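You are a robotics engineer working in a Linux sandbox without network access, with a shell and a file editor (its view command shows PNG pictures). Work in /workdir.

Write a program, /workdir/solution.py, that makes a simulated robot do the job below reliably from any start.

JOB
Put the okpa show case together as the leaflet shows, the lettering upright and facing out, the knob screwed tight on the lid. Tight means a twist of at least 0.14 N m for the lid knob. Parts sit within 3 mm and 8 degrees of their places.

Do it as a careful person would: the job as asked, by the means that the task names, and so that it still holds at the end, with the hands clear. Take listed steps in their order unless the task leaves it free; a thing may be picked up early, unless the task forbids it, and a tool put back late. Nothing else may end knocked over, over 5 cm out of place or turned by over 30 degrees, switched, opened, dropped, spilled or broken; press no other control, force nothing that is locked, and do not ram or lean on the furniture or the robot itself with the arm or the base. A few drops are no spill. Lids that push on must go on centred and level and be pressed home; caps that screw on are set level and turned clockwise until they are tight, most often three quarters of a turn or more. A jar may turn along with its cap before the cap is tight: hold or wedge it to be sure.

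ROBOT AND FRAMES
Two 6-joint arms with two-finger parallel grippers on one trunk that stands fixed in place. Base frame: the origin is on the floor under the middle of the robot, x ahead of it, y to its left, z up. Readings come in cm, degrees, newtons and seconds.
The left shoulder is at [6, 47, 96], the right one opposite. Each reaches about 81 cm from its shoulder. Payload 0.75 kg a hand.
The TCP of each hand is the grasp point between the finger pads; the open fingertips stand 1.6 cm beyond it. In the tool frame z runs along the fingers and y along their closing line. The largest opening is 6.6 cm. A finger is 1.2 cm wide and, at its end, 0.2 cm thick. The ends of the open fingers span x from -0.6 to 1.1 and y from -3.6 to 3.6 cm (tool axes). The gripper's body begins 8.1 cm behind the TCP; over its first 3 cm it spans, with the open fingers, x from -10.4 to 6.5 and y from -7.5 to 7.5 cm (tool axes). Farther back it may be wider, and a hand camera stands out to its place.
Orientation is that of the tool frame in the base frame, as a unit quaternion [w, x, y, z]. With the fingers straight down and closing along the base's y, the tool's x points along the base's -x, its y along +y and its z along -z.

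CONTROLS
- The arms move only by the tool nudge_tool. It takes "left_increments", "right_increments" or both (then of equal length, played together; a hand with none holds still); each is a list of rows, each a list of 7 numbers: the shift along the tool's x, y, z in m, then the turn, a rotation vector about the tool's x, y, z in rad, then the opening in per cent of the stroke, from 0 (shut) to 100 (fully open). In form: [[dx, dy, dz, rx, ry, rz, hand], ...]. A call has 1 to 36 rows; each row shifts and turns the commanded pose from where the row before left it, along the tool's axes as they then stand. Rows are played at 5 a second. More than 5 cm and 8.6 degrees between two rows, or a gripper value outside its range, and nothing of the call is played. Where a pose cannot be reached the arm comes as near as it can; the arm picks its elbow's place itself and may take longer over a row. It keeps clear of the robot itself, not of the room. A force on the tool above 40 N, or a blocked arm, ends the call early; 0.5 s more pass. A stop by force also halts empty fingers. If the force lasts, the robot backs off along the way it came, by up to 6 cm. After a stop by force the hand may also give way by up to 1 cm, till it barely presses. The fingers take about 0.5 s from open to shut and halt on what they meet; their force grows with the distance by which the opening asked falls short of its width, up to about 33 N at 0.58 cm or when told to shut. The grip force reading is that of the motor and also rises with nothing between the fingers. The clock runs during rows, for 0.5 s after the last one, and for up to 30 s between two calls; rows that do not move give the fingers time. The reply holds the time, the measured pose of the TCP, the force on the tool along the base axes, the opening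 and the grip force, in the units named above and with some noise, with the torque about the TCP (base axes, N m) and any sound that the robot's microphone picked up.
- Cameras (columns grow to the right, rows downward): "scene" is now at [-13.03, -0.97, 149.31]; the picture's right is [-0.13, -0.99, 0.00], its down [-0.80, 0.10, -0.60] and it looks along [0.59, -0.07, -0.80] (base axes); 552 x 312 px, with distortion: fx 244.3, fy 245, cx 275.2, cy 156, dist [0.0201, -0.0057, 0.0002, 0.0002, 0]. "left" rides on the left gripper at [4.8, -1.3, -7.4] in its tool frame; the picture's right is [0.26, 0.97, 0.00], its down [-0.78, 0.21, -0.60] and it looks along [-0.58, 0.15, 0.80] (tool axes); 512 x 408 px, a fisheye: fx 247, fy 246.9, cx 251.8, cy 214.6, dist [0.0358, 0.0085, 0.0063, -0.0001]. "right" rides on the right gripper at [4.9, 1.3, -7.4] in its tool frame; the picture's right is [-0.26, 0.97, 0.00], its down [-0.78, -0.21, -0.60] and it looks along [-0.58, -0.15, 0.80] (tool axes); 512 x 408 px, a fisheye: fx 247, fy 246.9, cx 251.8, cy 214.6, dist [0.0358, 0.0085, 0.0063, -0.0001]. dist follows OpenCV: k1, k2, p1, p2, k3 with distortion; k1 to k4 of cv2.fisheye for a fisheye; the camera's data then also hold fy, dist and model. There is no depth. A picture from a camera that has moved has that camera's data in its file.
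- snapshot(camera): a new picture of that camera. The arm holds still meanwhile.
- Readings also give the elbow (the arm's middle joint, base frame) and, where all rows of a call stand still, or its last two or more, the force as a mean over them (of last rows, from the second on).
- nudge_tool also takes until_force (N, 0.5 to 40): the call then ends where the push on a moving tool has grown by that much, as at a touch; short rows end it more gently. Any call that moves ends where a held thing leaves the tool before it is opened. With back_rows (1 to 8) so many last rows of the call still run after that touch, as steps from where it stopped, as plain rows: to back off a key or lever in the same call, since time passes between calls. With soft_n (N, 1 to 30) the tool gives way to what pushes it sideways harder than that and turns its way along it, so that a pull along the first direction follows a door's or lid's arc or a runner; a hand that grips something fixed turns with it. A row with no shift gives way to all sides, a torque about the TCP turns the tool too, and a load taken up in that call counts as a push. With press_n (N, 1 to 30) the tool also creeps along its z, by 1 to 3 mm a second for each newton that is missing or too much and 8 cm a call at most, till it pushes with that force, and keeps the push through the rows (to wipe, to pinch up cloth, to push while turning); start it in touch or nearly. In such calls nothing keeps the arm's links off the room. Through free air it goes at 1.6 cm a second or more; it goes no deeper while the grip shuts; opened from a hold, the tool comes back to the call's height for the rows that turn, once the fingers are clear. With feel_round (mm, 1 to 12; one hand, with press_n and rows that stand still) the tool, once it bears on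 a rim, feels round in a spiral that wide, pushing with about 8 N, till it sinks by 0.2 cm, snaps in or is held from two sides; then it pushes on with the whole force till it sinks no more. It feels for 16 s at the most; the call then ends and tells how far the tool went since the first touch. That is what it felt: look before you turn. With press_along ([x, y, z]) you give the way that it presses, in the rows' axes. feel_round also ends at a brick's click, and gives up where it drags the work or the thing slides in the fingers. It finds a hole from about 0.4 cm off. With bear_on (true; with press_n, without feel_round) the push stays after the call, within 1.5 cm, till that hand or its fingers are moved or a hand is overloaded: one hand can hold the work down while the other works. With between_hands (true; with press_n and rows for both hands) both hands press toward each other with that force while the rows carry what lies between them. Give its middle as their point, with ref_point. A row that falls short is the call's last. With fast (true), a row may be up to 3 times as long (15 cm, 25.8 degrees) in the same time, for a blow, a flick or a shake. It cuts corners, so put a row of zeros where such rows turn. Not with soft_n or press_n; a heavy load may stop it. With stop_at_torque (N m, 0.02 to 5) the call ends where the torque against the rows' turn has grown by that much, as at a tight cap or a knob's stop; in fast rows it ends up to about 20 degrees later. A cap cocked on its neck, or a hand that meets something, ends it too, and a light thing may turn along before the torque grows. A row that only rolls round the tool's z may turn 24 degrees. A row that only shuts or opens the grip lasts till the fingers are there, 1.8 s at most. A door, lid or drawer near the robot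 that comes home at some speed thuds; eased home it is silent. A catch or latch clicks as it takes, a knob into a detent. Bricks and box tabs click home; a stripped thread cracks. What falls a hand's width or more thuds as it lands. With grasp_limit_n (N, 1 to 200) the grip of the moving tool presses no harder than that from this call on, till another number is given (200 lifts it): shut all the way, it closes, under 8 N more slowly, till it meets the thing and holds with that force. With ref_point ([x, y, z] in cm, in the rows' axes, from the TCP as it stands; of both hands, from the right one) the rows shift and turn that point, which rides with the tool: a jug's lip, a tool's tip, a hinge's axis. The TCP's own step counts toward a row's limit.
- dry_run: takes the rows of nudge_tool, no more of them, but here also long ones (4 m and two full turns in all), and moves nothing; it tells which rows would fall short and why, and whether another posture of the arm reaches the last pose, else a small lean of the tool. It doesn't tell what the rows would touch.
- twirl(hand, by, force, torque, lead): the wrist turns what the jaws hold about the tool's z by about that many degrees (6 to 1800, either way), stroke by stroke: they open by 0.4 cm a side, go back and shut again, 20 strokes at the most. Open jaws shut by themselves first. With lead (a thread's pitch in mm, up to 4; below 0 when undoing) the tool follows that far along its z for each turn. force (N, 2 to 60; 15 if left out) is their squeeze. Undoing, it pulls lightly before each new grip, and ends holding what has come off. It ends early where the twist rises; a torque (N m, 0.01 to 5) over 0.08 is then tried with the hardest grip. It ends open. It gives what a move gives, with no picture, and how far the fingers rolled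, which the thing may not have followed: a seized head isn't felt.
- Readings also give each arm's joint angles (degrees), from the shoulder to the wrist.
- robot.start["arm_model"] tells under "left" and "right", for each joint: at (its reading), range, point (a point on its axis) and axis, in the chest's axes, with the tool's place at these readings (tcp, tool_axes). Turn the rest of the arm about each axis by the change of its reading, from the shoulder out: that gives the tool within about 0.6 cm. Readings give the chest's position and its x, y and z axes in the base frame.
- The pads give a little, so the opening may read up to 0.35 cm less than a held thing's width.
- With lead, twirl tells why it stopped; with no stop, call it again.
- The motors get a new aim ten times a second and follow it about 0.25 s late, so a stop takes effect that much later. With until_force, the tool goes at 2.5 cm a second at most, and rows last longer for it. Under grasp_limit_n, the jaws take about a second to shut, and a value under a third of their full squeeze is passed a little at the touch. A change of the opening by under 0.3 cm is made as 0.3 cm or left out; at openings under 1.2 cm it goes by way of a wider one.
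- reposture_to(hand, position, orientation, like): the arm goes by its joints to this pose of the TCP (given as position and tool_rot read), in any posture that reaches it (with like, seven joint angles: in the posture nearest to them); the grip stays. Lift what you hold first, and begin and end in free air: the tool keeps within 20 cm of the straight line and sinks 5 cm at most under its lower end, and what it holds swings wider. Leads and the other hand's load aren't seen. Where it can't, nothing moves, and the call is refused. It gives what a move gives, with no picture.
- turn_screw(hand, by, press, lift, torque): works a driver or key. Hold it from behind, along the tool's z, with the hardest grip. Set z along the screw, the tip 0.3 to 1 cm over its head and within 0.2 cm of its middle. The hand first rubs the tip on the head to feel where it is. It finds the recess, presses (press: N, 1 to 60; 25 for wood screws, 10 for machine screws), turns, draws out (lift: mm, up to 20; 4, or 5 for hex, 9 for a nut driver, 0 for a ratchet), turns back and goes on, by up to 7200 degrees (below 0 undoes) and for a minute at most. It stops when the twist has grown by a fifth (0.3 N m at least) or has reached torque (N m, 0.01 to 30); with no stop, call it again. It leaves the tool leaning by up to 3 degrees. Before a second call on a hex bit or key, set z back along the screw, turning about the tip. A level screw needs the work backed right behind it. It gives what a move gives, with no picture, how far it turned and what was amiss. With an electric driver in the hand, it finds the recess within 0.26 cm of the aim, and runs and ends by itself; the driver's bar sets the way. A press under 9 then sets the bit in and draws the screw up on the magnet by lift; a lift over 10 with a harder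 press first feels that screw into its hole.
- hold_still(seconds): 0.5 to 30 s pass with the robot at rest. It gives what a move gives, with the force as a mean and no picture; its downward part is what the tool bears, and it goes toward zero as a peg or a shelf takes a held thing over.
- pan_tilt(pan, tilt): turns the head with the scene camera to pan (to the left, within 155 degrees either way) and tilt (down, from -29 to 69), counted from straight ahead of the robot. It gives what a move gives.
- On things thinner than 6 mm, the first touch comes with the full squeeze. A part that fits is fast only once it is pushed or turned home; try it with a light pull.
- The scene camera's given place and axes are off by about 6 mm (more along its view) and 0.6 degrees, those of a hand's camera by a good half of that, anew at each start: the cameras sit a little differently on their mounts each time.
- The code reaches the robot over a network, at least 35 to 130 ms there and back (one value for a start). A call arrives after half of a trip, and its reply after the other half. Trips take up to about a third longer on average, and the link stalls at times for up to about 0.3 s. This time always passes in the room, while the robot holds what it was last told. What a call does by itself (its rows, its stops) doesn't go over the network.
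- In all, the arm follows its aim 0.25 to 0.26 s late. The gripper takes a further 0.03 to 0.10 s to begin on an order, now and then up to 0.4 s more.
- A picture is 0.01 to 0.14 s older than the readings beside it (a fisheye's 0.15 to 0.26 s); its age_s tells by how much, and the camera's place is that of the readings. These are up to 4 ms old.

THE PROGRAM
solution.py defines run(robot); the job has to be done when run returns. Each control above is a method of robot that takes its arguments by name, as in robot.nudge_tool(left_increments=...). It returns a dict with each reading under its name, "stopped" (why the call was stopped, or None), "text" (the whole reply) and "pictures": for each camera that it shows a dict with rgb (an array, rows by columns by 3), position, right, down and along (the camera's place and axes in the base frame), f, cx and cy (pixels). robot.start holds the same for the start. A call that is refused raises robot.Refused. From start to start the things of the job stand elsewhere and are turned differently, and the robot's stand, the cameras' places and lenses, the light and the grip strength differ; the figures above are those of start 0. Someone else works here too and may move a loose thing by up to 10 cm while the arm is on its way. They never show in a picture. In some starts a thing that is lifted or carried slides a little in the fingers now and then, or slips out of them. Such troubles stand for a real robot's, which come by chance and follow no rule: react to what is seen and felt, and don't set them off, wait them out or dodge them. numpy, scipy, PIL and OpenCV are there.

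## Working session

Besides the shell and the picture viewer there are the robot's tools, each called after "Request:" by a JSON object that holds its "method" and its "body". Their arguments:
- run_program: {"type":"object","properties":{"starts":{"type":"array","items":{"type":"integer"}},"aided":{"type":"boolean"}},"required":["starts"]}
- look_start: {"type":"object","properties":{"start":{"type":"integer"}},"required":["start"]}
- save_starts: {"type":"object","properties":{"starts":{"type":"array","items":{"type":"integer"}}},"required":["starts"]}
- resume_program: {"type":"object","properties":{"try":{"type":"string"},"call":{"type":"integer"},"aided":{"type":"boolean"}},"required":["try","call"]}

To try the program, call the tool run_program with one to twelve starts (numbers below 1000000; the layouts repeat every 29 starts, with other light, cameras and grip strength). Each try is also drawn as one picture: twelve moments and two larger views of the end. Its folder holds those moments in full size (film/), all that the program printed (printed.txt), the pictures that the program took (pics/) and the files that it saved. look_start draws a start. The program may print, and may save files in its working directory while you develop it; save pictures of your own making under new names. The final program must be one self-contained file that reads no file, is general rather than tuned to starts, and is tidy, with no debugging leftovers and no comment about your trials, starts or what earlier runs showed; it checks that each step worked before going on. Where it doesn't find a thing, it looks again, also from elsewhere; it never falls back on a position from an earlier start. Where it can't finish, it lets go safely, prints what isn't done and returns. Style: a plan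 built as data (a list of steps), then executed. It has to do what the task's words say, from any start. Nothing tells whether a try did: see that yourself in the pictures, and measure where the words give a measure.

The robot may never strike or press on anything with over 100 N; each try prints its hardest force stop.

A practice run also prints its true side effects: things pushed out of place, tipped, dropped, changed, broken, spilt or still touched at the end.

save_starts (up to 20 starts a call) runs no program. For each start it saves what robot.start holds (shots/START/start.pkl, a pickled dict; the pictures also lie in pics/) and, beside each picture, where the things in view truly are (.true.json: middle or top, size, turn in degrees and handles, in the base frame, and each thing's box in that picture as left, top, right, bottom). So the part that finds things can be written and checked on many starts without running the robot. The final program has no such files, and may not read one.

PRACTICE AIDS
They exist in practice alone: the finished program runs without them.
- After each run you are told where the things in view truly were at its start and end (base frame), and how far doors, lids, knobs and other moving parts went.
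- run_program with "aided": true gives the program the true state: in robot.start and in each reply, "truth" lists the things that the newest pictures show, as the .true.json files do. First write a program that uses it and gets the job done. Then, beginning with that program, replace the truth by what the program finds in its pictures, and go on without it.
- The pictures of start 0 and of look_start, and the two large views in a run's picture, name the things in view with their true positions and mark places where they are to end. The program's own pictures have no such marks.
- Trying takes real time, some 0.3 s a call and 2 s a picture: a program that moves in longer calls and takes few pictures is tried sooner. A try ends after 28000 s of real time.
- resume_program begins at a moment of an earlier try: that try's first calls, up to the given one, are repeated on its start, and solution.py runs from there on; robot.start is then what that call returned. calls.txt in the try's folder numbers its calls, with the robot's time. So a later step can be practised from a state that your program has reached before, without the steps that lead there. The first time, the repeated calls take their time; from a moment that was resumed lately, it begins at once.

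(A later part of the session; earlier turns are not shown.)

```bash
cd /workdir; cat src/c6_planning.py
```

```text
# ---------------------------------------------------------------------------------------- planning

PLATFORM = block(25, 70, 0, 84, x=-5.5)
TABLE = block(60, 150, -5, 0, x=75)
UPPER_ARM_BOX, FOREARM_BOX = block(5.5, 4.5, -12, 33, x=2.5), block(18, 3.5, -3.5, 3.5, x=15)
BODY_POINTS = np.vstack([box_points(*box, 2.6) for box in GRIPPER_BOXES])
FOREARM_POINTS = np.linspace((0, 0, 0), (FOREARM, 0, 0), 8)


def hand_points(opening):
    """Points on the gripper, in the tool frame, and the room that each of them needs."""
    sections = np.array([finger_corners(opening, side) for side in (1, -1)]).reshape(2, 3, 4, 3)
    rings = np.concatenate([np.linspace(sections[:, 0], sections[:, 1], 7), sections[None, :, 2]])
    fingers = np.concatenate([rings, (rings[:, :, :2] + rings[:, :, 2:]) / 2], 2).reshape(-1, 3)
    return np.vstack([fingers, BODY_POINTS]), np.r_[np.interp(fingers[:, 2], (-4.5, 1.5), (0.5, 0.1)), np.full(len(BODY_POINTS), 0.9)]


def gripper_boxes(tool, opening):
    return [(tool, box) for box in GRIPPER_BOXES + [block(2.7, opening / 2 + 3, -8.1, -3), block(1.5, opening / 2 + 1.5, -3, 1.6)]]


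def arm_boxes(arm, joints=None):
    frames = links((arm.joints if joints is None else joints) + arm.offsets, arm.side)
    return [(frames[1], UPPER_ARM_BOX), (frames[2], FOREARM_BOX)] + gripper_boxes(frames[-1], arm.opening)


def boxes_of(thing, at=None):
    return [(thing.pose if at is None else at, box) for box in thing.shape.boxes]


class Space:
    """Boxes, each with its pose, to keep clear of."""

    def __init__(self, boxes):
        self.backs = np.array([inv(at @ shift(*(low + high) / 2)) for at, (low, high) in boxes]).reshape(-1, 4, 4)
        self.halves = np.array([(high - low) / 2 for _, (low, high) in boxes]).reshape(-1, 3)

    def distance(self, points, limit=5.0):
        """For each row of points, the distance of each point from the nearest box."""
        out = np.full(points.shape[:-1], limit)
        middle = points.mean(1)
        radius = np.linalg.norm(points - middle[:, None], axis=2).max(1)
        near = np.linalg.norm(np.maximum(np.abs(apply(self.backs, middle)) - self.halves[:, None], 0), axis=2) < radius + limit
        for back, half, rows in itertools.compress(zip(self.backs, self.halves, near), near.any(1)):
            x, y, z = np.moveaxis(np.abs(apply(back, points[rows])) - half, -1, 0)
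            outside = np.sqrt(np.maximum(x, 0) ** 2 + np.maximum(y, 0) ** 2 + np.maximum(z, 0) ** 2)
            out[rows] = np.minimum(out[rows], outside + np.minimum(np.maximum(np.maximum(x, y), z), 0))
        return out

    def drop(self, points):
        """How far these points can be lowered before they meet something."""
        depths = np.arange(0, 40, 0.25)
        return depths[np.argmax(self.distance(points - depths[:, None, None] * Z).min(1) < 0.15)]

    def hand_room(self, tools, opening):
        points, need = hand_points(opening)
        return (self.distance(apply(np.reshape(tools, (-1, 4, 4)), points)) - need).min(1)

    def room(self, arm, postures, opening, load=None):
        """Spare room round the arm, and round the points of its load, in each posture."""
        frames = links(np.array(postures) + arm.offsets, arm.side)
        room = np.minimum(self.hand_room(frames[-1], opening), self.distance(apply(frames[2], FOREARM_POINTS), 14.0).min(1) - 5.5)
        return room if load is None else np.minimum(room, self.distance(apply(frames[-1], load)).min(1))


def strain(arm, postures):
    """A cost for each posture that is zero in comfort and infinite out of range."""
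    q = np.atleast_2d(postures)
    elbow = np.minimum(q[:, 2], q[:, 2] + arm.offsets[2])
    margin = np.min([(elbow - 25) / 26, (150 - q[:, 2]) / 15, (q[:, 1] + 80) / 15, (66 - q[:, 1]) / 10, (q[:, 4] - 12) / 15,
                     (120 - q[:, 4]) / 15, (120 - np.abs(q[:, 3])) / 30, (168 - np.abs(q[:, 5])) / 15, (100 - np.abs(q[:, 0])) / 15], 0)
    return np.where(margin > 0, 1.5 * (1 - np.minimum(margin, 1)) ** 2 + (np.maximum(42 - elbow, 0) / 7) ** 2, np.inf)


def raised(arm, tool, most):
    """The tool pose lifted by as much of this height as the arm reaches."""
    lifted = (shift(z=height) @ tool for height in np.linspace(most, 0, 8))
    return next((at for at in lifted if stretch(at, arm.side) < REACH + 1.3 and strain(arm, arm.posture(at))[0] < 5), tool)


def route(arm, goal, space, opening, load=None):
    """Waypoints (postures) from where the arm is to a true tool pose, clear of everything."""
    ends = [inverse(arm.read, arm.side), arm.posture(goal)]
    end_places = forward(np.array(ends), arm.side)[:, :3, 3]
    end_rooms = space.room(arm, ends, opening, load)

    def clear(a, b):
        postures = np.linspace(a, b, int(np.abs(b - a).max() / 2.0) + 3)
        away = np.linalg.norm(forward(postures, arm.side)[:, None, :3, 3] - end_places, axis=2)
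        need = np.minimum(2.5, (np.minimum(0.8 * end_rooms, end_rooms - 0.15) + 0.15 * away).min(1))
        return (space.room(arm, postures, opening, load) >= need).all()

    def near(tool):
        inward = unit((shoulder(arm.side) - tool[:3, 3]) * [1, 1, 0])
        moves = [up * Z + back * way for up in (0, 5, 10, 17) for back in (0, 6, 13) for way in (inward, -X) if back or way is inward]
        vias = [arm.posture(shift(*move) @ tool) for move in moves[1:] if stretch(shift(*move) @ tool, arm.side) < REACH]
        return [via for via in vias if np.isfinite(strain(arm, via)[0])]

    if clear(*ends):
        return ends
    random = np.random.default_rng(1)
    loose = [ends[0] + (ends[1] - ends[0]) * random.uniform(0, 1, 6) + random.normal([0, -12, 5, 0, 0, 0], [14, 14, 16, 15, 18, 15])
             for _ in range(60)]
    nodes = np.array(ends + near(arm.pose) + near(goal) + [q for q in loose if np.isfinite(strain(arm, q)[0])])
    length = np.linalg.norm((nodes[:, None] - nodes) * [1, 1, 0.7, 0.3, 0.4, 0.2], axis=2) + 6
    blocked = np.r_[False, False, space.room(arm, nodes[2:], opening, load) < np.minimum(1.5, end_rooms.min())]
    length[blocked], length[:, blocked], length[0, 1], checked = np.inf, np.inf, np.inf, set()
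    for _ in range(400):
        previous = dijkstra(length, indices=0, return_predecessors=True)[1]
        if previous[1] < 0:
            break
        path = [1]
        while path[0] != 0:
            path.insert(0, previous[path[0]])
        for leg in zip(path, path[1:]):
            if leg not in checked and not clear(*nodes[list(leg)]):
                length[leg] = np.inf
                break
            checked.add(leg)
        else:
            return list(nodes[path])
    raise NoWay(f'no clear way for the {arm.name} arm')


@dataclass
class Kind:
    """How parts of one kind are held: grasps (tool pose in the part's frame, cost), and sizes."""
    shape: Shape
    grasps: list
    width: float
    opening: float
    stand_depth: float
    seat_depth: float
    give: float
    feet: list
    sights: list
    drops: tuple = (0.0,)
    leans: tuple = (0.0,)
    shares: dict = field(default_factory=dict)


def make_kind(shape, grasps, width, opening, *more):
    space = Space([(np.eye(4), box) for box in shape.boxes])
    rooms = space.hand_room([grasp for grasp, _ in grasps], width + 1.3)
    return Kind(shape, [grasp for grasp, room in zip(grasps, rooms) if room > 0], width, opening, *more)


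def slants(azimuths, tilts):
    """Tool orientations and their costs; the camera sees the work best from the low side."""
    return [(pointing(azimuth, tilt, roll), (tilt / 40) ** 2 + 0.3 * bool(roll))
            for azimuth in azimuths for tilt in tilts for roll in (0, 180) if tilt or not roll]


def stacked(outline, *heights):
    return [(x, y, z) for x, y in outline for z in heights]


def post_kind():
    """The shallow, slanted grasps are for a post that lies on its side."""
    ways = slants((0, 90, 180, 270), range(0, 71, 10))
    ways += [(slant @ shift(z=-1), cost + 1) for slant, cost in slants((0, 90, 180, 270), range(50, 91, 10))]
    grasps = [(shift(z=height) @ slant, cost + extra) for height, extra in ((12.3, 0.1), (10.5, 0), (7.5, 0.2)) for slant, cost in ways]
    return make_kind(post_shape(), grasps, 2 * POST_HALF, 3.8, RACK_TOP - BOARD_TOP, SOCKET_DEPTH, 0.5, oblong(0.8, 0.8),
                     stacked(oblong(1.3, 1.3), SOCKET_DEPTH + 0.1, 4.5, 10))


def pane_kind(half_length):
    grasps = [(shift(x, 0, PANE_HEIGHT - depth) @ slant, cost + extra + (x / 5) ** 2) for depth, extra in ((3.0, 0), (2.2, 0.3), (1.3, 0.8))
              for x in (0, 1.5, -1.5, 3, -3, 4.5, -4.5) for slant, cost in slants((0, 180), range(0, 61, 10))]
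    return make_kind(pane_shape(half_length), grasps, 2 * PANE_HALF, 1.9, 2.1, POST_LENGTH - SOCKET_DEPTH, 0.5,
                     oblong(half_length, 0), stacked(oblong(half_length, 0)[:2], 15, 18, 22) + [(0, 0, 12.6), (0, 0, 6)],
                     (0.0, 1.0, 2.0, 3.0), (0.0, 3.0))


def down_to(height, slant, aside=0.0):
    """A grasp on an upright axis with the fingertips just across it and their lowest point at this height."""
    sine = np.linalg.norm(slant[:2, 2])
    tool = slant @ shift(-max(aside, 0.6 * sine), 0, sine - 1.56)
    return shift(z=height - apply(tool, finger_corners(0, 1)[:4])[:, 2].min()) @ tool


def frame_kind():
    bars = [(shift(x, side * SOCKET_AT[1]), (0, 180), (x / 6) ** 2) for side in (1, -1) for x in (0, 3, -3, 6, -6)]
    bars += [(shift(side * SOCKET_AT[0], y), (90, 270), 0.8 + (y / 5) ** 2) for side in (1, -1) for y in (0, 3, -3)]
    grasps = [(at @ down_to(0.3, slant, 0.3), 2 * cost + extra) for at, azimuths, extra in bars
              for slant, cost in slants(azimuths, range(0, 41, 10))]
    return make_kind(frame_shape(), grasps, CASE_HALF[0] - FRAME_INNER[0], 5.2, 0.5, FRAME_SOCKET, 2.0, oblong(*SOCKET_AT),
                     stacked(oblong(CASE_HALF[0] + 0.3, CASE_HALF[1] + 0.3), 0, 3))


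def lid_kind():
    grasps = [(down_to(LID_PLATE[1] + 0.25, slant, 0.25), cost) for slant, cost in slants(range(0, 360, 15), range(0, 51, 10))]
    return make_kind(lid_shape(), grasps, 2 * BOSS_RADIUS, 4.8, 0.5, LID_PLATE[0], 3.0, oblong(*LID_PLUG),
                     stacked(oblong(*SOCKET_AT), 0.9, 3))


def knob_kind():
    grasps = [(down_to(0.45, slant), cost) for slant, cost in slants(range(0, 360, 18), range(0, 51, 10))]
    return make_kind(knob_shape(), grasps, 2 * KNOB_RADIUS, 5.4, 0.5, STUD_TOP - THREAD_START, 10.0, [(0, 0)],
                     stacked(oblong(1.5, 1.5), -1.6, 0.6, 2.5))


@dataclass
class Hold:
    """A way for one arm to have a part in hand where it rests: let go this far above, and leave by this move."""
    arm: Arm
    grasp: np.ndarray
    cost: float
    exit: np.ndarray
    drop: float = 0.0
    lean: float = 0.0

    def tool(self, rest):
        return rest @ turn('x', self.lean) @ self.grasp


PARTING = shift(z=-7.5)
EXITS = [PARTING] + [shift(side * x, 0, z) for x, z in ((3.5, -4), (0, -4.5), (4.5, -6), (4, -1), (6, -3.5)) for side in ((1, -1) if x else (1,))]


def hold(arm, kind, grasp, rest, rise, space, drops, lean):
    """The hold with this grasp on a part that rests at this pose and has to rise so far, or None."""
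    rest = rest @ turn('x', lean)
    if stretch(shift(z=rise) @ rest @ grasp, arm.side) > REACH + 1.3:
        return None
    itself = Space([(rest, box) for box in kind.shape.boxes])
    for drop in drops:
        tool = shift(z=drop) @ rest @ grasp
        postures = [arm.posture(shift(z=height) @ rest @ grasp) for height in np.linspace(drop, rise, 4)]
        cost = strain(arm, postures).max()
        if not np.isfinite(cost) or np.ptp(postures, axis=0).max() > 60:
            return None
        room, best, least = space.room(arm, postures, kind.opening).min(), None, np.inf
        for way in EXITS if room > 0 else ():
            out = [arm.posture(tool @ shift(*share * way[:3, 3])) for share in (1, 0.35)]
            effort = max(cost, strain(arm, out).max())
            if (effort < least - 0.3 and np.abs(out[0] - postures[0]).max() < 45 and space.room(arm, out, kind.opening).min() > 0
                    and itself.hand_room([tool @ way], kind.width)[0] > 1.2):
                best, least = way, effort
                if least < cost + 0.5:
                    break
        if best is not None:
            return Hold(arm, grasp, least + 0.35 * drop + 0.6 * max(0.0, 1 - room) + lean / 3, best, drop, lean)
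    return None


def sharing(kind, grasp):
    """Which of a kind's grasps leave room for a hand with this one, also as either of them backs off."""
    if grasp.tobytes() not in kind.shares:
        grasps, free = np.array([other for other, _ in kind.grasps]), np.ones(len(kind.grasps), bool)
        for own, others in ((grasp, grasps), (grasp, grasps @ PARTING), (grasp @ PARTING, grasps)):
            free[free] = Space(gripper_boxes(own, kind.opening)).hand_room(others[free], kind.opening) > 0.8
        kind.shares[grasp.tobytes()] = free
    return kind.shares[grasp.tobytes()]


def meeting(kind, giver, taker, space):
    """A pose in the air at which one arm can hand a part to the other, or None."""
    options = []
    for x, y, yaw in itertools.product((30, 37, 44), (-9, 0, 9), range(0, 360, 20)):
        at = flat(x, y, 93.5, yaw)
        if max(stretch(at @ h.grasp, h.arm.side) for h in (giver, taker)) < REACH - 1:
            postures = [[h.arm.posture(at @ h.grasp @ way) for way in (np.eye(4), PARTING)] for h in (giver, taker)]
            cost = sum(strain(h.arm, q).max() + abs(q[0][3]) / 200 for h, q in zip((giver, taker), postures))
            if np.isfinite(cost):
                options.append((cost, at, postures))
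    for cost, at, (giving, taking) in sorted(options, key=lambda option: option[0])[:5]:
        if min(space.room(giver.arm, giving, kind.opening).min(), space.room(taker.arm, taking, kind.opening).min(),
               Space(arm_boxes(giver.arm, giving[0])[:2]).room(taker.arm, taking, kind.opening).min()) > 2:
            return at
    return None


POST_SEATS = [flat(*SOCKET_AT * corner, PLINTH_TOP - SOCKET_DEPTH, 180 + 90 * i) for i, corner in enumerate(CORNERS)]
SHORT_SEATS = [flat(side * SOCKET_AT[0], 0, PLINTH_TOP, side * 90) for side in (1, -1)]
LONG_SEATS = [flat(0, side * SOCKET_AT[1], PLINTH_TOP, 90 + side * 90) for side in (1, -1)]
FRAME_SEAT = shift(z=PLINTH_TOP - SOCKET_DEPTH + POST_LENGTH - FRAME_SOCKET)
LID_SEAT = shift(z=FRAME_HEIGHT - LID_PLATE[0])
KNOB_SEAT = shift(z=THREAD_START)
POST_FLIP = shift(z=POST_LENGTH) @ turn('z', 90) @ turn('x', 180)
HOVER, RELAY_COST = 1.5, 2.5


def upright(grasps):
    return [(grasp, cost) for grasp, cost in grasps if grasp[2, 2] < -0.999]


def reach_cost(side, grasps, places):
    """For each place (an array of poses) a rough cost of having a part in hand there, from the wrist's reach alone."""
    wrists = apply(places, [grasp[:3, 3] - WRIST_TO_TCP * grasp[:3, 2] for grasp, _ in grasps])
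    beyond = np.maximum(np.linalg.norm(wrists - shoulder(side), axis=2) - 55, 0)
    return (np.array([cost for _, cost in grasps]) + (beyond / 3) ** 2 + 4 * np.maximum(beyond - 3, 0) ** 2).min(1)


def work_place(plinth, boards, front, jobs):
    """Where on the table the plinth is best reached for all jobs; a job is a list of ways (side, grasps, raised seat, cost)."""
    here = plinth.pose
    places = np.array([flat(x, y, here[2, 3], heading(here) + yaw) for x in front + np.arange(9.6, 22, 0.5)
                       for y in np.arange(-26, 26, 1.0) for yaw in range(-28, 29, 4)])
    corners = apply(places, np.c_[oblong(*CASE_HALF), np.zeros(4)])
    spare = corners[..., 0].min(1) - front
    for board, side in zip(boards, (1, -1)):
        spare = np.minimum(spare, (-side * apply(inv(board.pose), corners)[..., 1]).min(1) - BOARD_HALF[1] - 0.9)
    usable = spare >= min(0, spare.max())
    places = places[usable]
    cost = 0.01 * np.linalg.norm(places[:, :3, 3] - here[:3, 3], axis=1)
    for ways in jobs:
        cost += np.min([reach_cost(side, grasps, places @ seat) + extra for side, grasps, seat, extra in ways if grasps], 0)
    return places[cost.argmin()]
```

```bash
cd /workdir; cat src/c7_finding.py
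```

```text
# ------------------------------------------------------------------------------------------ finding

TABLE_AREA = np.arange(24, 82, 1.5), np.arange(-63, 64, 1.5)


def grid(*axes):
    return np.stack(np.meshgrid(*axes, indexing='ij'), -1).reshape(-1, len(axes))


def filled(half_x, half_y, z, count=5):
    return grid(np.linspace(-half_x, half_x, count), np.linspace(-half_y, half_y, count), [z])


def ring(half_x, half_y, z, count=6):
    corners = np.c_[oblong(half_x, half_y), np.full(4, z)]
    return np.linspace(corners, np.roll(corners, 1, 0), count, endpoint=False).reshape(-1, 3)


@dataclass
class Pattern:
    """How a thing looks from afar: patches (points, tint, weight), the headings to try, the score that it needs, and its sole."""
    patches: list
    headings: range
    enough: float
    sole: np.ndarray


def rim_pattern(height, white):
    rim = [(ring(*SOCKET_AT + step, height), 'blue', 0.5) for step in (-0.7, 0.7)]
    return Pattern(rim + [(ring(15.2, 11.7, height / 2), 'blue', -0.6), (ring(7.5, 4, height), 'blue', -0.6), (filled(8, 4.5, height), 'white', white)],
                   range(0, 180, 6), 0.55 + 0.75 * max(white, 0), ring(*SOCKET_AT, 0))


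def leaflet_pattern():
    """Only its lower half stands out against the table."""
    def lower(points):
        return apply(turn('y', LEAFLET_LEAN) @ shift(z=LEAFLET[1] / 2) @ turn('y', -90), points[points[:, 0] < 0])

    return Pattern([(lower(ring(14.4, 19.9, 0, 14)), 'white', 0.7), (lower(filled(11, 17, 0, 8)), 'white', 0.3),
                    (lower(ring(16.8, 22.3, 0, 14)), 'white', -0.8)], range(-30, 31, 5), 0.4, np.zeros((1, 3)))


PLINTH_PATTERN, FRAME_PATTERN, LEAFLET_PATTERN = rim_pattern(PLINTH_TOP, 0.6), rim_pattern(FRAME_HEIGHT, -0.3), leaflet_pattern()
BOARD_PATTERN = Pattern([(ring(15, 13, BOARD_TOP, 10), 'wood', 0.5), (ring(15, 13, BOARD_TOP, 10), 'any', 0.3), (filled(12, 10, BOARD_TOP), 'any', 0.3),
                         (ring(17.5, 15.5, 0.5, 10), 'wood', -0.7)], range(-30, 31, 5), 0.4, np.zeros((1, 3)))
LETTERING = grid([PANE_STANDS[0][0, 3]], np.linspace(-8, 8, 17), [8.4, 9.9]), 'red', 0.5
PANE_BOARD_PATTERN = replace(BOARD_PATTERN, patches=BOARD_PATTERN.patches + [LETTERING])
LID_PATTERN = Pattern([(ring(10.2, 6.7, LID_PLATE[1]), 'white', 0.6), (ring(6, 4, LID_PLATE[1]), 'white', 0.4),
                       (ring(12.5, 9, 1), 'white', -0.6)], range(0, 180, 6), 0.4, filled(9.4, 5.9, 0, 9))
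KNOB_PATTERN = Pattern([(ring(0.7, 0.7, 1.5, 2), 'red', 1), (ring(2.8, 2.8, 1.2, 3), 'red', -1.5)], range(1), 0.5, ring(0.5, 0.5, 0, 1))
POST_PATTERN = Pattern([(grid(np.linspace(-7, 7, 15), [-0.6, 0, 0.6], [1.5]), 'changed', 1), (ring(10, 3, 1, 10), 'changed', -0.6)],
                       range(0, 180, 5), 0.25, grid(np.linspace(-7.5, 7.5, 31), [-0.4, 0.4], [0]))
POST_LYING = shift(-POST_LENGTH / 2, 0, POST_HALF) @ turn('y', 90)


class Heights:
    """A map of how high the given boxes stand above the table."""
    CELL, CORNER = 0.25, np.array([0.0, -100.0])

    def __init__(self, boxes):
        self.map = np.zeros((480, 800), np.float32)
        tops = [apply(at, grid(*zip(low, high))) for at, (low, high) in boxes]
        for corners in sorted(tops, key=lambda corners: corners[:, 2].max()):
            cells = np.rint((corners[:, :2] - self.CORNER) / self.CELL).astype(np.int32)
            cv2.fillConvexPoly(self.map, cv2.convexHull(cells[:, ::-1].copy()), float(corners[:, 2].max()))

    def under(self, points):
        cells = np.clip(np.rint((points[..., :2] - self.CORNER) / self.CELL).astype(int), 0, np.array(self.map.shape) - 1)
        return self.map[cells[..., 0], cells[..., 1]]

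    def rest(self, place, sole):
        """The pose in which a thing with this sole comes to rest when it is let down at this level place."""
        slopes = [(-0.5, 0.5) if extent > 4 else (0, 0) for extent in np.ptp(sole[:, :2], axis=0)]
        points, levers = apply(place, sole), np.c_[np.ones(len(sole)), sole[:, :2]]
        rise, slope_x, slope_y = linprog([1, 0, 0], -levers, points[:, 2] - self.under(points), bounds=[(None, None), *slopes]).x
        return place @ exp(np.r_[0, 0, rise, np.arctan(slope_y), -np.arctan(slope_x), 0])


class Survey:
    """A picture as maps of how blue, wooden, red and white it is beside the table; the camera's pose is in the table's frame."""

    def __init__(self, picture, camera, front=None):
        self.picture, self.eye, self.back = picture, camera[:3, 3], inv(camera)
        pixels = self.pixels(grid(*TABLE_AREA, [0]))
        self.table = np.median(picture.colours(pixels[None, picture.contains(pixels)])[0], 0)
        red, green, blue = np.moveaxis((picture.rgb + 3) / (self.table + 3), -1, 0)
        total = red + green + blue
        coolness, redness = (blue - red) / total, ramp((red - green) / total, 0.15, 0.25)
        self.maps = {'blue': ramp(coolness, 0.08, 0.16), 'red': redness,
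                     'wood': ramp(-coolness, 0.07, 0.13) * ramp(coolness, -0.33, -0.27) * (1 - redness),
                     'white': ramp(np.log(total / 3), 0.05, 0.22) * ramp(np.abs(coolness), 0.13, 0.07)}
        self.maps['any'] = np.max([*self.maps.values(), ramp((2 * green - red - blue) / total, 0.03, 0.06)], 0)
        self.front = self.front_edge() if front is None else front

    def compare(self, earlier):
        """Adds a map of what has changed since an earlier picture from the same place, leaving out soft shadows."""
        change = np.log((self.picture.rgb + 15) / (earlier.rgb + 15))
        change = cv2.GaussianBlur(change, (0, 0), 0.7) - cv2.medianBlur(np.uint8(np.clip(128 + 200 * change, 0, 255)), 21) / 200 + 0.64
        self.maps['changed'] = ramp(np.linalg.norm(change, axis=2), 0.06, 0.2)

    def front_edge(self):
        """Going away from the robot, the x at which the dark before the table gives way to its top."""
        xs, ys = np.arange(20, 40, 0.2), np.arange(-24, 25, 2)
        light = self.picture.colours(self.pixels(grid(xs, ys, [0])).reshape(len(xs), len(ys), 2)).sum(2)
        return xs[np.argmax(np.percentile(light, 60, axis=1) > 0.72 * self.table.sum())] + 0.3

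    def along_sight(self, place, height):
        """The place at another height that looks the same from the camera."""
        sight = place[:3, 3] - self.eye
        return shift(*sight * (height - place[2, 3]) / sight[2]) @ place

    def pixels(self, points):
        return self.picture.project(apply(self.back, points))

    def mask(self, boxes):
        """1 in the picture, but 0 over these boxes."""
        out = np.ones(self.picture.rgb.shape[:2], np.float32)
        for at, (low, high) in boxes:
            outline = self.pixels(apply(at, box_points(low - 0.5, high + 0.5, 6)))
            cv2.fillConvexPoly(out, cv2.convexHull(np.rint(outline).astype(np.int32)), 0)
        return out

    def search(self, pattern, xs, ys, heights, ignore=()):
        """The best place for a pattern over this area, and its score; what lies over the ignored boxes does not count."""
        mask = self.mask(ignore)
        maps = {tint: (self.maps[tint] * mask).astype(np.float32) for _, tint, _ in pattern.patches}

        def rate(options):
            places = turn('z', options[:, 2])
            places[:, :2, 3] = options[:, :2]
            places[:, 2, 3] = np.percentile(heights.under(apply(places, pattern.sole)), 65, axis=1)
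            scores = 0
            for points, tint, weight in pattern.patches:
                points = apply(places, points)
                columns, rows = np.moveaxis(self.pixels(points).astype(np.float32), -1, 0)
                scores += weight * (cv2.remap(maps[tint], columns, rows, cv2.INTER_LINEAR) * (points[..., 0] > self.front)).mean(1)
            return options[scores.argmax()], places[scores.argmax()], scores.max()

        best = max((rate(grid(xs, ys, [yaw])) for yaw in pattern.headings), key=lambda result: result[2])
        for step in (0.5, 0.2):
            steps = step * np.arange(-3, 4)
            best = rate(best[0] + grid(steps, steps, 3 * steps * (len(pattern.headings) > 1)))
        return best[1:]
```

```bash
cd /workdir; cat src/c8_job.py
```

```text
# ------------------------------------------------------------------------------------- the workshop

RESTING, IN_STAND, FALLEN = spread(0.7, 0.7, 0.02, 0.05, 0.05, 3), spread(0.1, 0.1, 0.1, 1, 1, 2), spread(0.5, 0.5, 0.8, 3, 3, 2)


class Part(Thing):
    """A part of the case.  Until it has a seat, it keeps where it was taken from and how far it has to rise to come free."""

    def __init__(self, world, name, parent, local, covariance, kind):
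        super().__init__(world, name, parent, local, covariance, kind.shape)
        self.kind, self.seat, self.origin, self.rise = kind, None, (parent, local), kind.stand_depth
        self.alternatives, self.fallen, self.tried = [], False, Counter()

    @property
    def held(self):
        return isinstance(self.parent, Arm)

    @property
    def stray(self):
        return seen_from(inv(self.local), spread(0.3, 0.01, 0.4, self.kind.give, 3, 0.3)) if self.held else Thing.stray

    def guesses(self, share):
        """A held part may have slid down or turned between the pads, and a fallen post may lie on any side."""
        out = [self.local @ change for change in self.alternatives + [turn('z', angle) for angle in (90, 180, 270) if self.fallen]]
        if self.held and share < CONVINCING:
            down = unit(-self.parent.pose[2, :3] * [1, 0, 1])
            out += [shift(*slide * down) @ turn('y', angle) @ self.local for slide in (0, 1.2, 2.4, 3.6) for angle in (0, 9, -9, 18, -18)][1:]
        return out


@dataclass
class Transfer:
    """How a part gets into a seat of this depth: directly, or by way of a pose at which it changes hands."""
    part: Part
    base: Thing
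    seat: np.ndarray
    depth: float
    pick: Hold
    place: Hold
    cost: float
    relay: np.ndarray | None = None

    def tool(self, height):
        """The tool pose that puts the part, as it sits in the hand, this high over its seat."""
        return shift(z=height) @ self.base.pose @ self.seat @ inv(self.part.local)

    def errors(self):
        """Where each foot of the part is, counted from its place in the seat."""
        feet = np.c_[self.part.kind.feet, np.zeros(len(self.part.kind.feet))]
        return apply(inv(self.base.pose @ self.seat) @ self.part.pose, feet) - feet

    def beside(self, aside=(0, 0)):
        return np.abs(self.errors()[:, :2] - aside).max()

    def height(self):
        return self.errors()[:, 2].max()

    def clearance(self):
        return self.errors()[:, 2].min()


class Workshop(Robot):
    """The robot with what it knows of the table, and its ways of moving about there."""

    def __init__(self, link):
        super().__init__(link)
        world = self.world
        self.table = Thing(world, 'table', None, shift(z=74), spread(0.001, 0.001, 0.4, 0.05, 0.05, 0.001), Shape([], [TABLE], []))
        self.plinth = Thing(world, 'plinth', self.table, np.eye(4), RESTING, plinth_shape())
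        self.leaflet = Thing(world, 'leaflet', self.table, np.eye(4), RESTING, leaflet_shape())
        self.boards = [Thing(world, name, self.table, np.eye(4), RESTING, board_shape(rack))
                       for name, rack in (('post board', POST_RACK), ('pane board', PANE_RACK))]
        post, short, long = post_kind(), pane_kind(SHORT_PANE), pane_kind(LONG_PANE)
        self.posts = [Part(world, 'post', self.boards[0], stand, spread(0.05, 0.05, 0.02, 0.3, 0.3, 1), post) for stand in POST_STANDS]
        self.lettered, *self.short_panes, self.plain = self.panes = [
            Part(world, name, self.boards[1], stand, spread(0.15, 0.05, 0.02, 0.5, 0.05, 0.3), kind) for name, kind, stand
            in zip(('lettered pane', 'short pane', 'short pane', 'plain pane'), (long, short, short, long), PANE_STANDS)]
        self.frame, self.lid, self.knob = [Part(world, name, self.table, np.eye(4), RESTING, kind) for name, kind
                                           in (('top frame', frame_kind()), ('lid', lid_kind()), ('knob', knob_kind()))]
        self.parts = self.posts + self.panes + [self.frame, self.lid, self.knob]

    def other(self, arm):
        return self.left if arm is self.right else self.right

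    def space(self, without=(), arm=None):
        """Everything that stands about, the strips beside the boards, and the given arm with what it holds."""
        things = [self.table, self.plinth, self.leaflet, *self.boards, *[part for part in self.parts if not part.held]]
        boxes = [box for thing in things if thing.present and thing not in without for box in boxes_of(thing)]
        boxes += [(board.pose, block(22, 22, 0, height, 21, (gap + 22) * side))
                  for board, side in zip(self.boards, (1, -1)) if board.present for gap, height in ((17, 5), (22, 13))]
        if arm is not None:
            boxes += arm_boxes(arm) + (boxes_of(arm.held) if arm.held and arm.held not in without else [])
        return Space(boxes + [(np.eye(4), PLATFORM)])

    def home(self, arm):
        return shift(30, 40 * arm.side, 106) @ pointing(-25 * arm.side, 10)

    def load(self, arm):
        """Points on the held part in the tool's frame, and below them the room that it needs if it slides."""
        if arm.held is None:
            return None
        points = apply(arm.held.local, arm.held.shape.points(2.0))
        return np.vstack([points, points - 1.5 * arm.pose[2, :3]])

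    def drive(self, arm, goal):
        opening = arm.opening if arm.held else max(arm.opening, arm.grip * STROKE / 100)
        waypoints = route(arm, goal, self.space(arm=self.other(arm)), opening, self.load(arm))
        self.follow({arm: [q for leg in zip(waypoints, waypoints[1:]) for q in paced(leg, arm.side, 2.5 if arm.held else 3.5)]})

    def park(self, arm):
        if apart(arm.pose, self.home(arm))[0] > 3:
            self.drive(arm, self.home(arm))

    def travel(self, arm, goal):
        """Goes to a true tool pose by a clear way; the other arm steps aside if it has to."""
        other = self.other(arm)
        if other.held is None and Space(arm_boxes(other)).room(arm, [arm.posture(goal)], STROKE, self.load(arm))[0] < 3:
            self.park(other)
        try:
            self.drive(arm, goal)
        except NoWay:
            if other.held is None:
                self.park(other)
            self.drive(arm, goal)

    def holds(self, kind, grasps, rest, rise, space, drops=(0.0,), leans=(0.0,)):
        """All holds with these grasps on a part at a resting pose, by arm and number of the grasp."""
        found = {}
        for arm, (i, (grasp, _)), lean in itertools.product(self.arms, enumerate(grasps), leans):
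            if not (lean and (arm, i) in found and found[arm, i].cost < 1.5):
                way = hold(arm, kind, grasp, rest, rise, space, drops, lean)
                if way is not None and ((arm, i) not in found or way.cost < found[arm, i].cost):
                    found[arm, i] = way
        return found

    def transfer(self, part, base, seats, depth):
        """The best way to bring a part, from where it rests or from the hand, to one of these seats on the base."""
        kind, space, grasps = part.kind, self.space([part]), part.kind.grasps
        if part.held:
            grasps = grasps + [(inv(part.local), 0.0)]
            picks = {(part.parent, len(grasps) - 1): Hold(part.parent, inv(part.local), 0.0, PARTING)}
        else:
            picks = self.holds(kind, grasps, part.pose, part.rise + 1, space, leans=kind.leans)
        costs = [cost + part.tried[grasp.tobytes()] for grasp, cost in grasps]
        places = [(seat, key, place) for seat in seats
                  for key, place in self.holds(kind, grasps, base.pose @ seat, depth + HOVER, space, kind.drops).items()]
        best = min((Transfer(part, base, seat, depth, picks[key], place, costs[key[1]] + picks[key].cost + place.cost)
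                    for seat, key, place in places if key in picks), key=lambda option: option.cost, default=None)
        relays = [(RELAY_COST + 0.6 * costs[i] + pick.cost + costs[k] + place.cost, k, seat, pick, place)
                  for (arm, i), pick in picks.items() for seat, (taker, k), place in places if arm is not taker and k < len(kind.grasps)]
        tries = 0
        for cost, k, seat, pick, place in sorted(relays, key=lambda relay: relay[0]):
            if tries > 60 or (best is not None and best.cost < cost):
                break
            if sharing(kind, pick.grasp)[k]:
                tries, at = tries + 1, meeting(kind, pick, place, space)
                if at is not None:
                    return Transfer(part, base, seat, depth, pick, place, cost, at)
        return best

    def goal_for_plinth(self, front):
        """Each part goes in best by the arm that fetches it; the panes' rack leaves only some of their grasps free."""
        def job(part, seat, side, relay, direct=None, turns=(0,)):
            seat, steep = shift(z=part.kind.seat_depth + HOVER) @ seat, [way for way in part.kind.grasps if way[0][2, 2] < -0.6]
            return [(side, steep if direct is None else direct, seat @ turn('z', angle), 0) for angle in turns] + [(-side, steep, seat, relay)]

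        def free(pane):
            picks = self.holds(pane.kind, pane.kind.grasps, pane.pose, pane.rise + 1, self.space([pane]))
            return [pane.kind.grasps[i] for arm, i in picks if arm is self.right]

        lid_seat, knob, short = FRAME_SEAT @ LID_SEAT, self.knob, self.short_panes[0]
        jobs = [job(post, seat, 1, RELAY_COST) for post, seat in zip(self.posts, POST_SEATS)]
        jobs += [job(short, seat, -1, 2 * RELAY_COST, free(short), (0, 180)) for seat in SHORT_SEATS]
        jobs += [job(self.plain, seat, -1, RELAY_COST) for seat in LONG_SEATS]
        jobs += [job(self.frame, FRAME_SEAT, 1, np.inf), job(self.lid, lid_seat, -1, np.inf),
                 job(knob, lid_seat @ KNOB_SEAT, 1, np.inf)]
        from_above = upright(knob.kind.grasps)[:1]
        jobs += 3 * [[(side, from_above, shift(z=2) @ lid_seat @ KNOB_SEAT, extra) for side, extra in ((1, 0), (-1, 0.7))]]
        return work_place(self.plinth, self.boards, front, jobs)


# ------------------------------------------------------------------------------------------ looking

class Observer(Workshop):
    """Finds the things and keeps track of them."""

    def __init__(self, link):
        super().__init__(link)
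        self.patterns = {self.boards[0]: BOARD_PATTERN, self.boards[1]: PANE_BOARD_PATTERN, self.plinth: PLINTH_PATTERN,
                         self.frame: FRAME_PATTERN, self.leaflet: LEAFLET_PATTERN, self.lid: LID_PATTERN, self.knob: KNOB_PATTERN}
        self.lookalikes = {self.frame: [self.plinth], self.leaflet: [self.plinth], self.lid: [self.plinth, self.leaflet],
                           self.knob: [self.leaflet, self.lettered]}
        self.wanted, self.earlier, self.front = set(self.patterns), None, None
        for thing in self.wanted:
            thing.lost = True

    def regard(self, arm, *focus):
        """One picture, matched first to the large things and then to those in focus; returns what was seen."""
        picture, camera = self.snapshot(arm)
        large = [thing for thing in (self.plinth, *self.boards, self.frame, self.lid) if thing.present and thing not in focus]
        large.sort(key=lambda thing: -self.world.in_view(picture, camera, thing))
        return [thing for thing in large + list(focus) if self.world.observe(picture, camera, thing)]

    def watch(self, arm, points, busy=(), normal=None, anew=False):
        """Brings an arm's camera to where it sees these points, clear of the other arm's coming tool poses."""
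        worker, points, here = self.other(arm), np.array(points), arm.camera.pose[:3, 3]
        boxes = [box for tool in busy for box in arm_boxes(worker, worker.posture(tool))]
        spaces, target = (self.space(arm=worker), Space(boxes)), points.mean(0)
        solids = [planes for member in self.world.members if member is not arm for planes in member.solids()]
        fingers = [ConvexHull(finger_corners(STROKE, side)).equations for side in (1, -1)]
        toward = heading(pose(np.c_[target - shoulder(arm.side), Y, Z]))
        options = []
        for tool in [arm.pose] + [shift(*target) @ pointing(toward + swing, tilt) @ shift(2, 0, -distance)
                                  for swing in range(-80, 81, 20) for tilt in (15, 30, 45, 60, 72) for distance in (13, 18, 24, 31)]:
            cost = strain(arm, arm.posture(tool))[0] if stretch(tool, arm.side) < REACH else np.inf
            if np.isfinite(cost):
                eye, local = (tool @ arm.camera.local)[:3, 3], apply(inv(tool), points)
                ahead = unit(apply(inv(arm.camera.local), local))[:, 2] > np.cos(np.radians(44))
                seen = ahead & ~hidden(points, eye, solids) & ~hidden(local, arm.camera.local[:3, 3], fingers)
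                aslant = 0 if normal is None else 3 * max(0.0, 0.8 - abs(unit(eye - target) @ normal))
                moving = 2 * (np.linalg.norm(eye - here) < 9) if anew else 0.15 * bool(options)
                options.append((aslant + 0.3 * cost + np.linalg.norm(eye - target) / 20 + 3 * (1 - seen.mean()) + moving, tool))
        arm.grip = 100.0
        for _, tool in sorted(options, key=lambda option: option[0]):
            if min(space.room(arm, [arm.posture(tool)], STROKE)[0] for space in spaces) > 3:
                if apart(tool, arm.pose)[0] > 0.5 or arm.opening < STROKE - 0.5:
                    self.travel(arm, tool)
                return

    def behold(self, arm, part, anew=False):
        """Takes a free arm's camera to a part and looks at it."""
        points = apply(part.pose, 1.02 * part.shape.points(8) + 0.1 * Z)
        self.watch(arm, points, normal=part.pose[:3, 1] if part in self.panes else None, anew=anew)
        return part in self.regard(arm, part)

    def nearest_arm(self, thing):
        return self.left if thing.pose[1, 3] > 0 else self.right

    def examine(self, part):
        """Looks closely, from two sides, at a part that was only seen from afar."""
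        arm = self.nearest_arm(part)
        seen = [self.behold(arm, part, anew) for anew in (False, True)]
        part.alternatives = []
        if not any(seen):
            self.miss(part)

    def miss(self, thing):
        """The thing, or the board that it stands on, has to be searched for."""
        thing = thing.parent if thing.parent in self.boards else thing
        self.wanted.add(thing)
        self.world.loosen(thing, spread(0.7, 0.7, 0, 0, 0, 3))
        raise Trouble(f'the {thing.name} is not where it was')

    def on_table(self, boxes):
        return [(inv(self.table.pose) @ at, box) for at, box in boxes]

    def supports(self, thing):
        """What the thing may lie on: large things on the boards only, small ones on anything low."""
        if thing is self.knob or thing in self.posts:
            low = [other for other in (*self.boards, self.plinth, self.frame, self.lid) if other.present and other.parent is self.table]
            return Heights(self.on_table([box for other in low for box in boxes_of(other)]))
        boards = [board for board in self.boards if board.present and thing in self.parts]
        return Heights(self.on_table([boxes_of(board)[0] for board in boards]))

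    def locate(self, thing, survey, camera):
        """Searches a picture for a thing by its pattern."""
        pattern, heights, (xs, ys) = self.patterns[thing], self.supports(thing), TABLE_AREA
        if thing in self.boards:
            ys = ys[ys > 0] if thing is self.boards[0] else ys[ys < 0]
        ignore = [box for other in self.lookalikes.get(thing, []) if other.present for box in boxes_of(other)]
        place, score = survey.search(pattern, xs, ys, heights, self.on_table(ignore))
        print('  locate', thing.name, P6(place), '%.2f' % score)  # DEV
        if score < pattern.enough:
            return
        if abs(wrap(heading(place) - heading(thing.pose))) > 90:
            place = place @ turn('z', 180)
        local = heights.rest(place, pattern.sole)
        askew = spread(0, 0, 0.2, 1, 1, 0) * (local[2, 2] < 0.9999)
        self.world.put(thing, self.table, local, RESTING + askew + spread(5, 5, 0, 0, 0, 0))
        self.world.fuse(thing, camera, inv(camera.pose) @ thing.pose, np.diag([1.5, 1.5, 0, 0, 0, 0]))
        self.wanted.discard(thing)
        if thing is self.knob:
            thing.alternatives = [inv(local) @ survey.along_sight(place, height) for height in (0, BOARD_TOP, RACK_TOP)]

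    def trace(self, post, survey):
        """A post that lies somewhere shows as a change in the picture."""
        survey.compare(self.earlier)
        heights, stand = self.supports(post), post.origin[0].pose @ post.origin[1]
        ignore = boxes_of(post, stand) + arm_boxes(self.left) + arm_boxes(self.right)
        place, score = survey.search(POST_PATTERN, *TABLE_AREA, heights, self.on_table(ignore))
        print('  trace', P6(place), '%.2f' % score)  # DEV
        post.fallen = score >= POST_PATTERN.enough
        if not post.fallen:
            return
        places = [heights.rest(survey.along_sight(place, height), POST_PATTERN.sole) @ POST_LYING for height in (place[2, 3], 0, 0.9, 1.8, 2.7)]
        self.world.put(post, self.table, places[0], FALLEN)
        post.alternatives = [inv(places[0]) @ local @ turn('z', angle) for local in places[1:] for angle in (0, 90, 180, 270)]

    def search(self, arm):
        picture, camera = self.snapshot(arm)
        survey = Survey(picture, inv(self.table.pose) @ camera.pose, self.front)
        self.front = survey.front
        for thing in [thing for thing in self.patterns if thing in self.wanted]:
            self.locate(thing, survey, camera)
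        return survey

    def survey(self):
        """With the arms out of the way, searches for what is wanted; a dropped post or pane may be back in its stand."""
        for arm in self.arms:
            self.park(arm)
        survey, dropped = self.search(None), self.wanted.intersection(self.posts + self.panes)
        for part in dropped:
            self.world.put(part, *part.origin, IN_STAND)
            if part in self.posts:
                self.trace(part, survey)
        if not dropped and not any(post.fallen for post in self.posts):
            self.earlier = survey.picture
        self.wanted -= dropped
        self.regard(None)

    def lookouts(self):
        return [(arm, shift(x, y * arm.side, 100) @ pointing(-35 * arm.side, tilt))
                for x, y, tilt in ((38, 22, 15), (48, 38, 10), (52, 12, 20)) for arm in self.arms]

    def require(self, *things):
        """Makes sure that these things are found, with the hands' cameras if the scene camera does not show them."""
        for arm, tool in self.lookouts():
            if not all(thing.present for thing in things) and arm.held is None:
                self.travel(arm, tool)
                self.regard(arm)
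                self.search(arm)
        for thing in things:
            if not thing.present:
                raise Trouble(f'the {thing.name} is nowhere to be seen')

    def scout(self):
        """Finds the things, and learns from them how far the hands truly are from their readings."""
        for arm in self.arms:
            above = shift(z=max(0.0, 106 - arm.pose[2, 3])) @ arm.pose
            self.follow({arm: paced([arm.joints, arm.posture(above), arm.posture(self.home(arm))], arm.side)})
        self.turn_head(0, 50)
        self.front = None
        self.survey()
        for arm, tool in self.lookouts()[:2]:
            self.regard(arm)
            self.travel(arm, tool)
            if len(self.regard(arm)) < 2:
                self.wanted.update(self.patterns)
                arm.forget()
                raise Trouble(f'the {arm.name} hand does not see the table as expected')
        self.require(self.plinth, self.leaflet, *self.boards)
        self.front = Survey(self.earlier, inv(self.table.pose) @ self.scene_camera.pose).front
```

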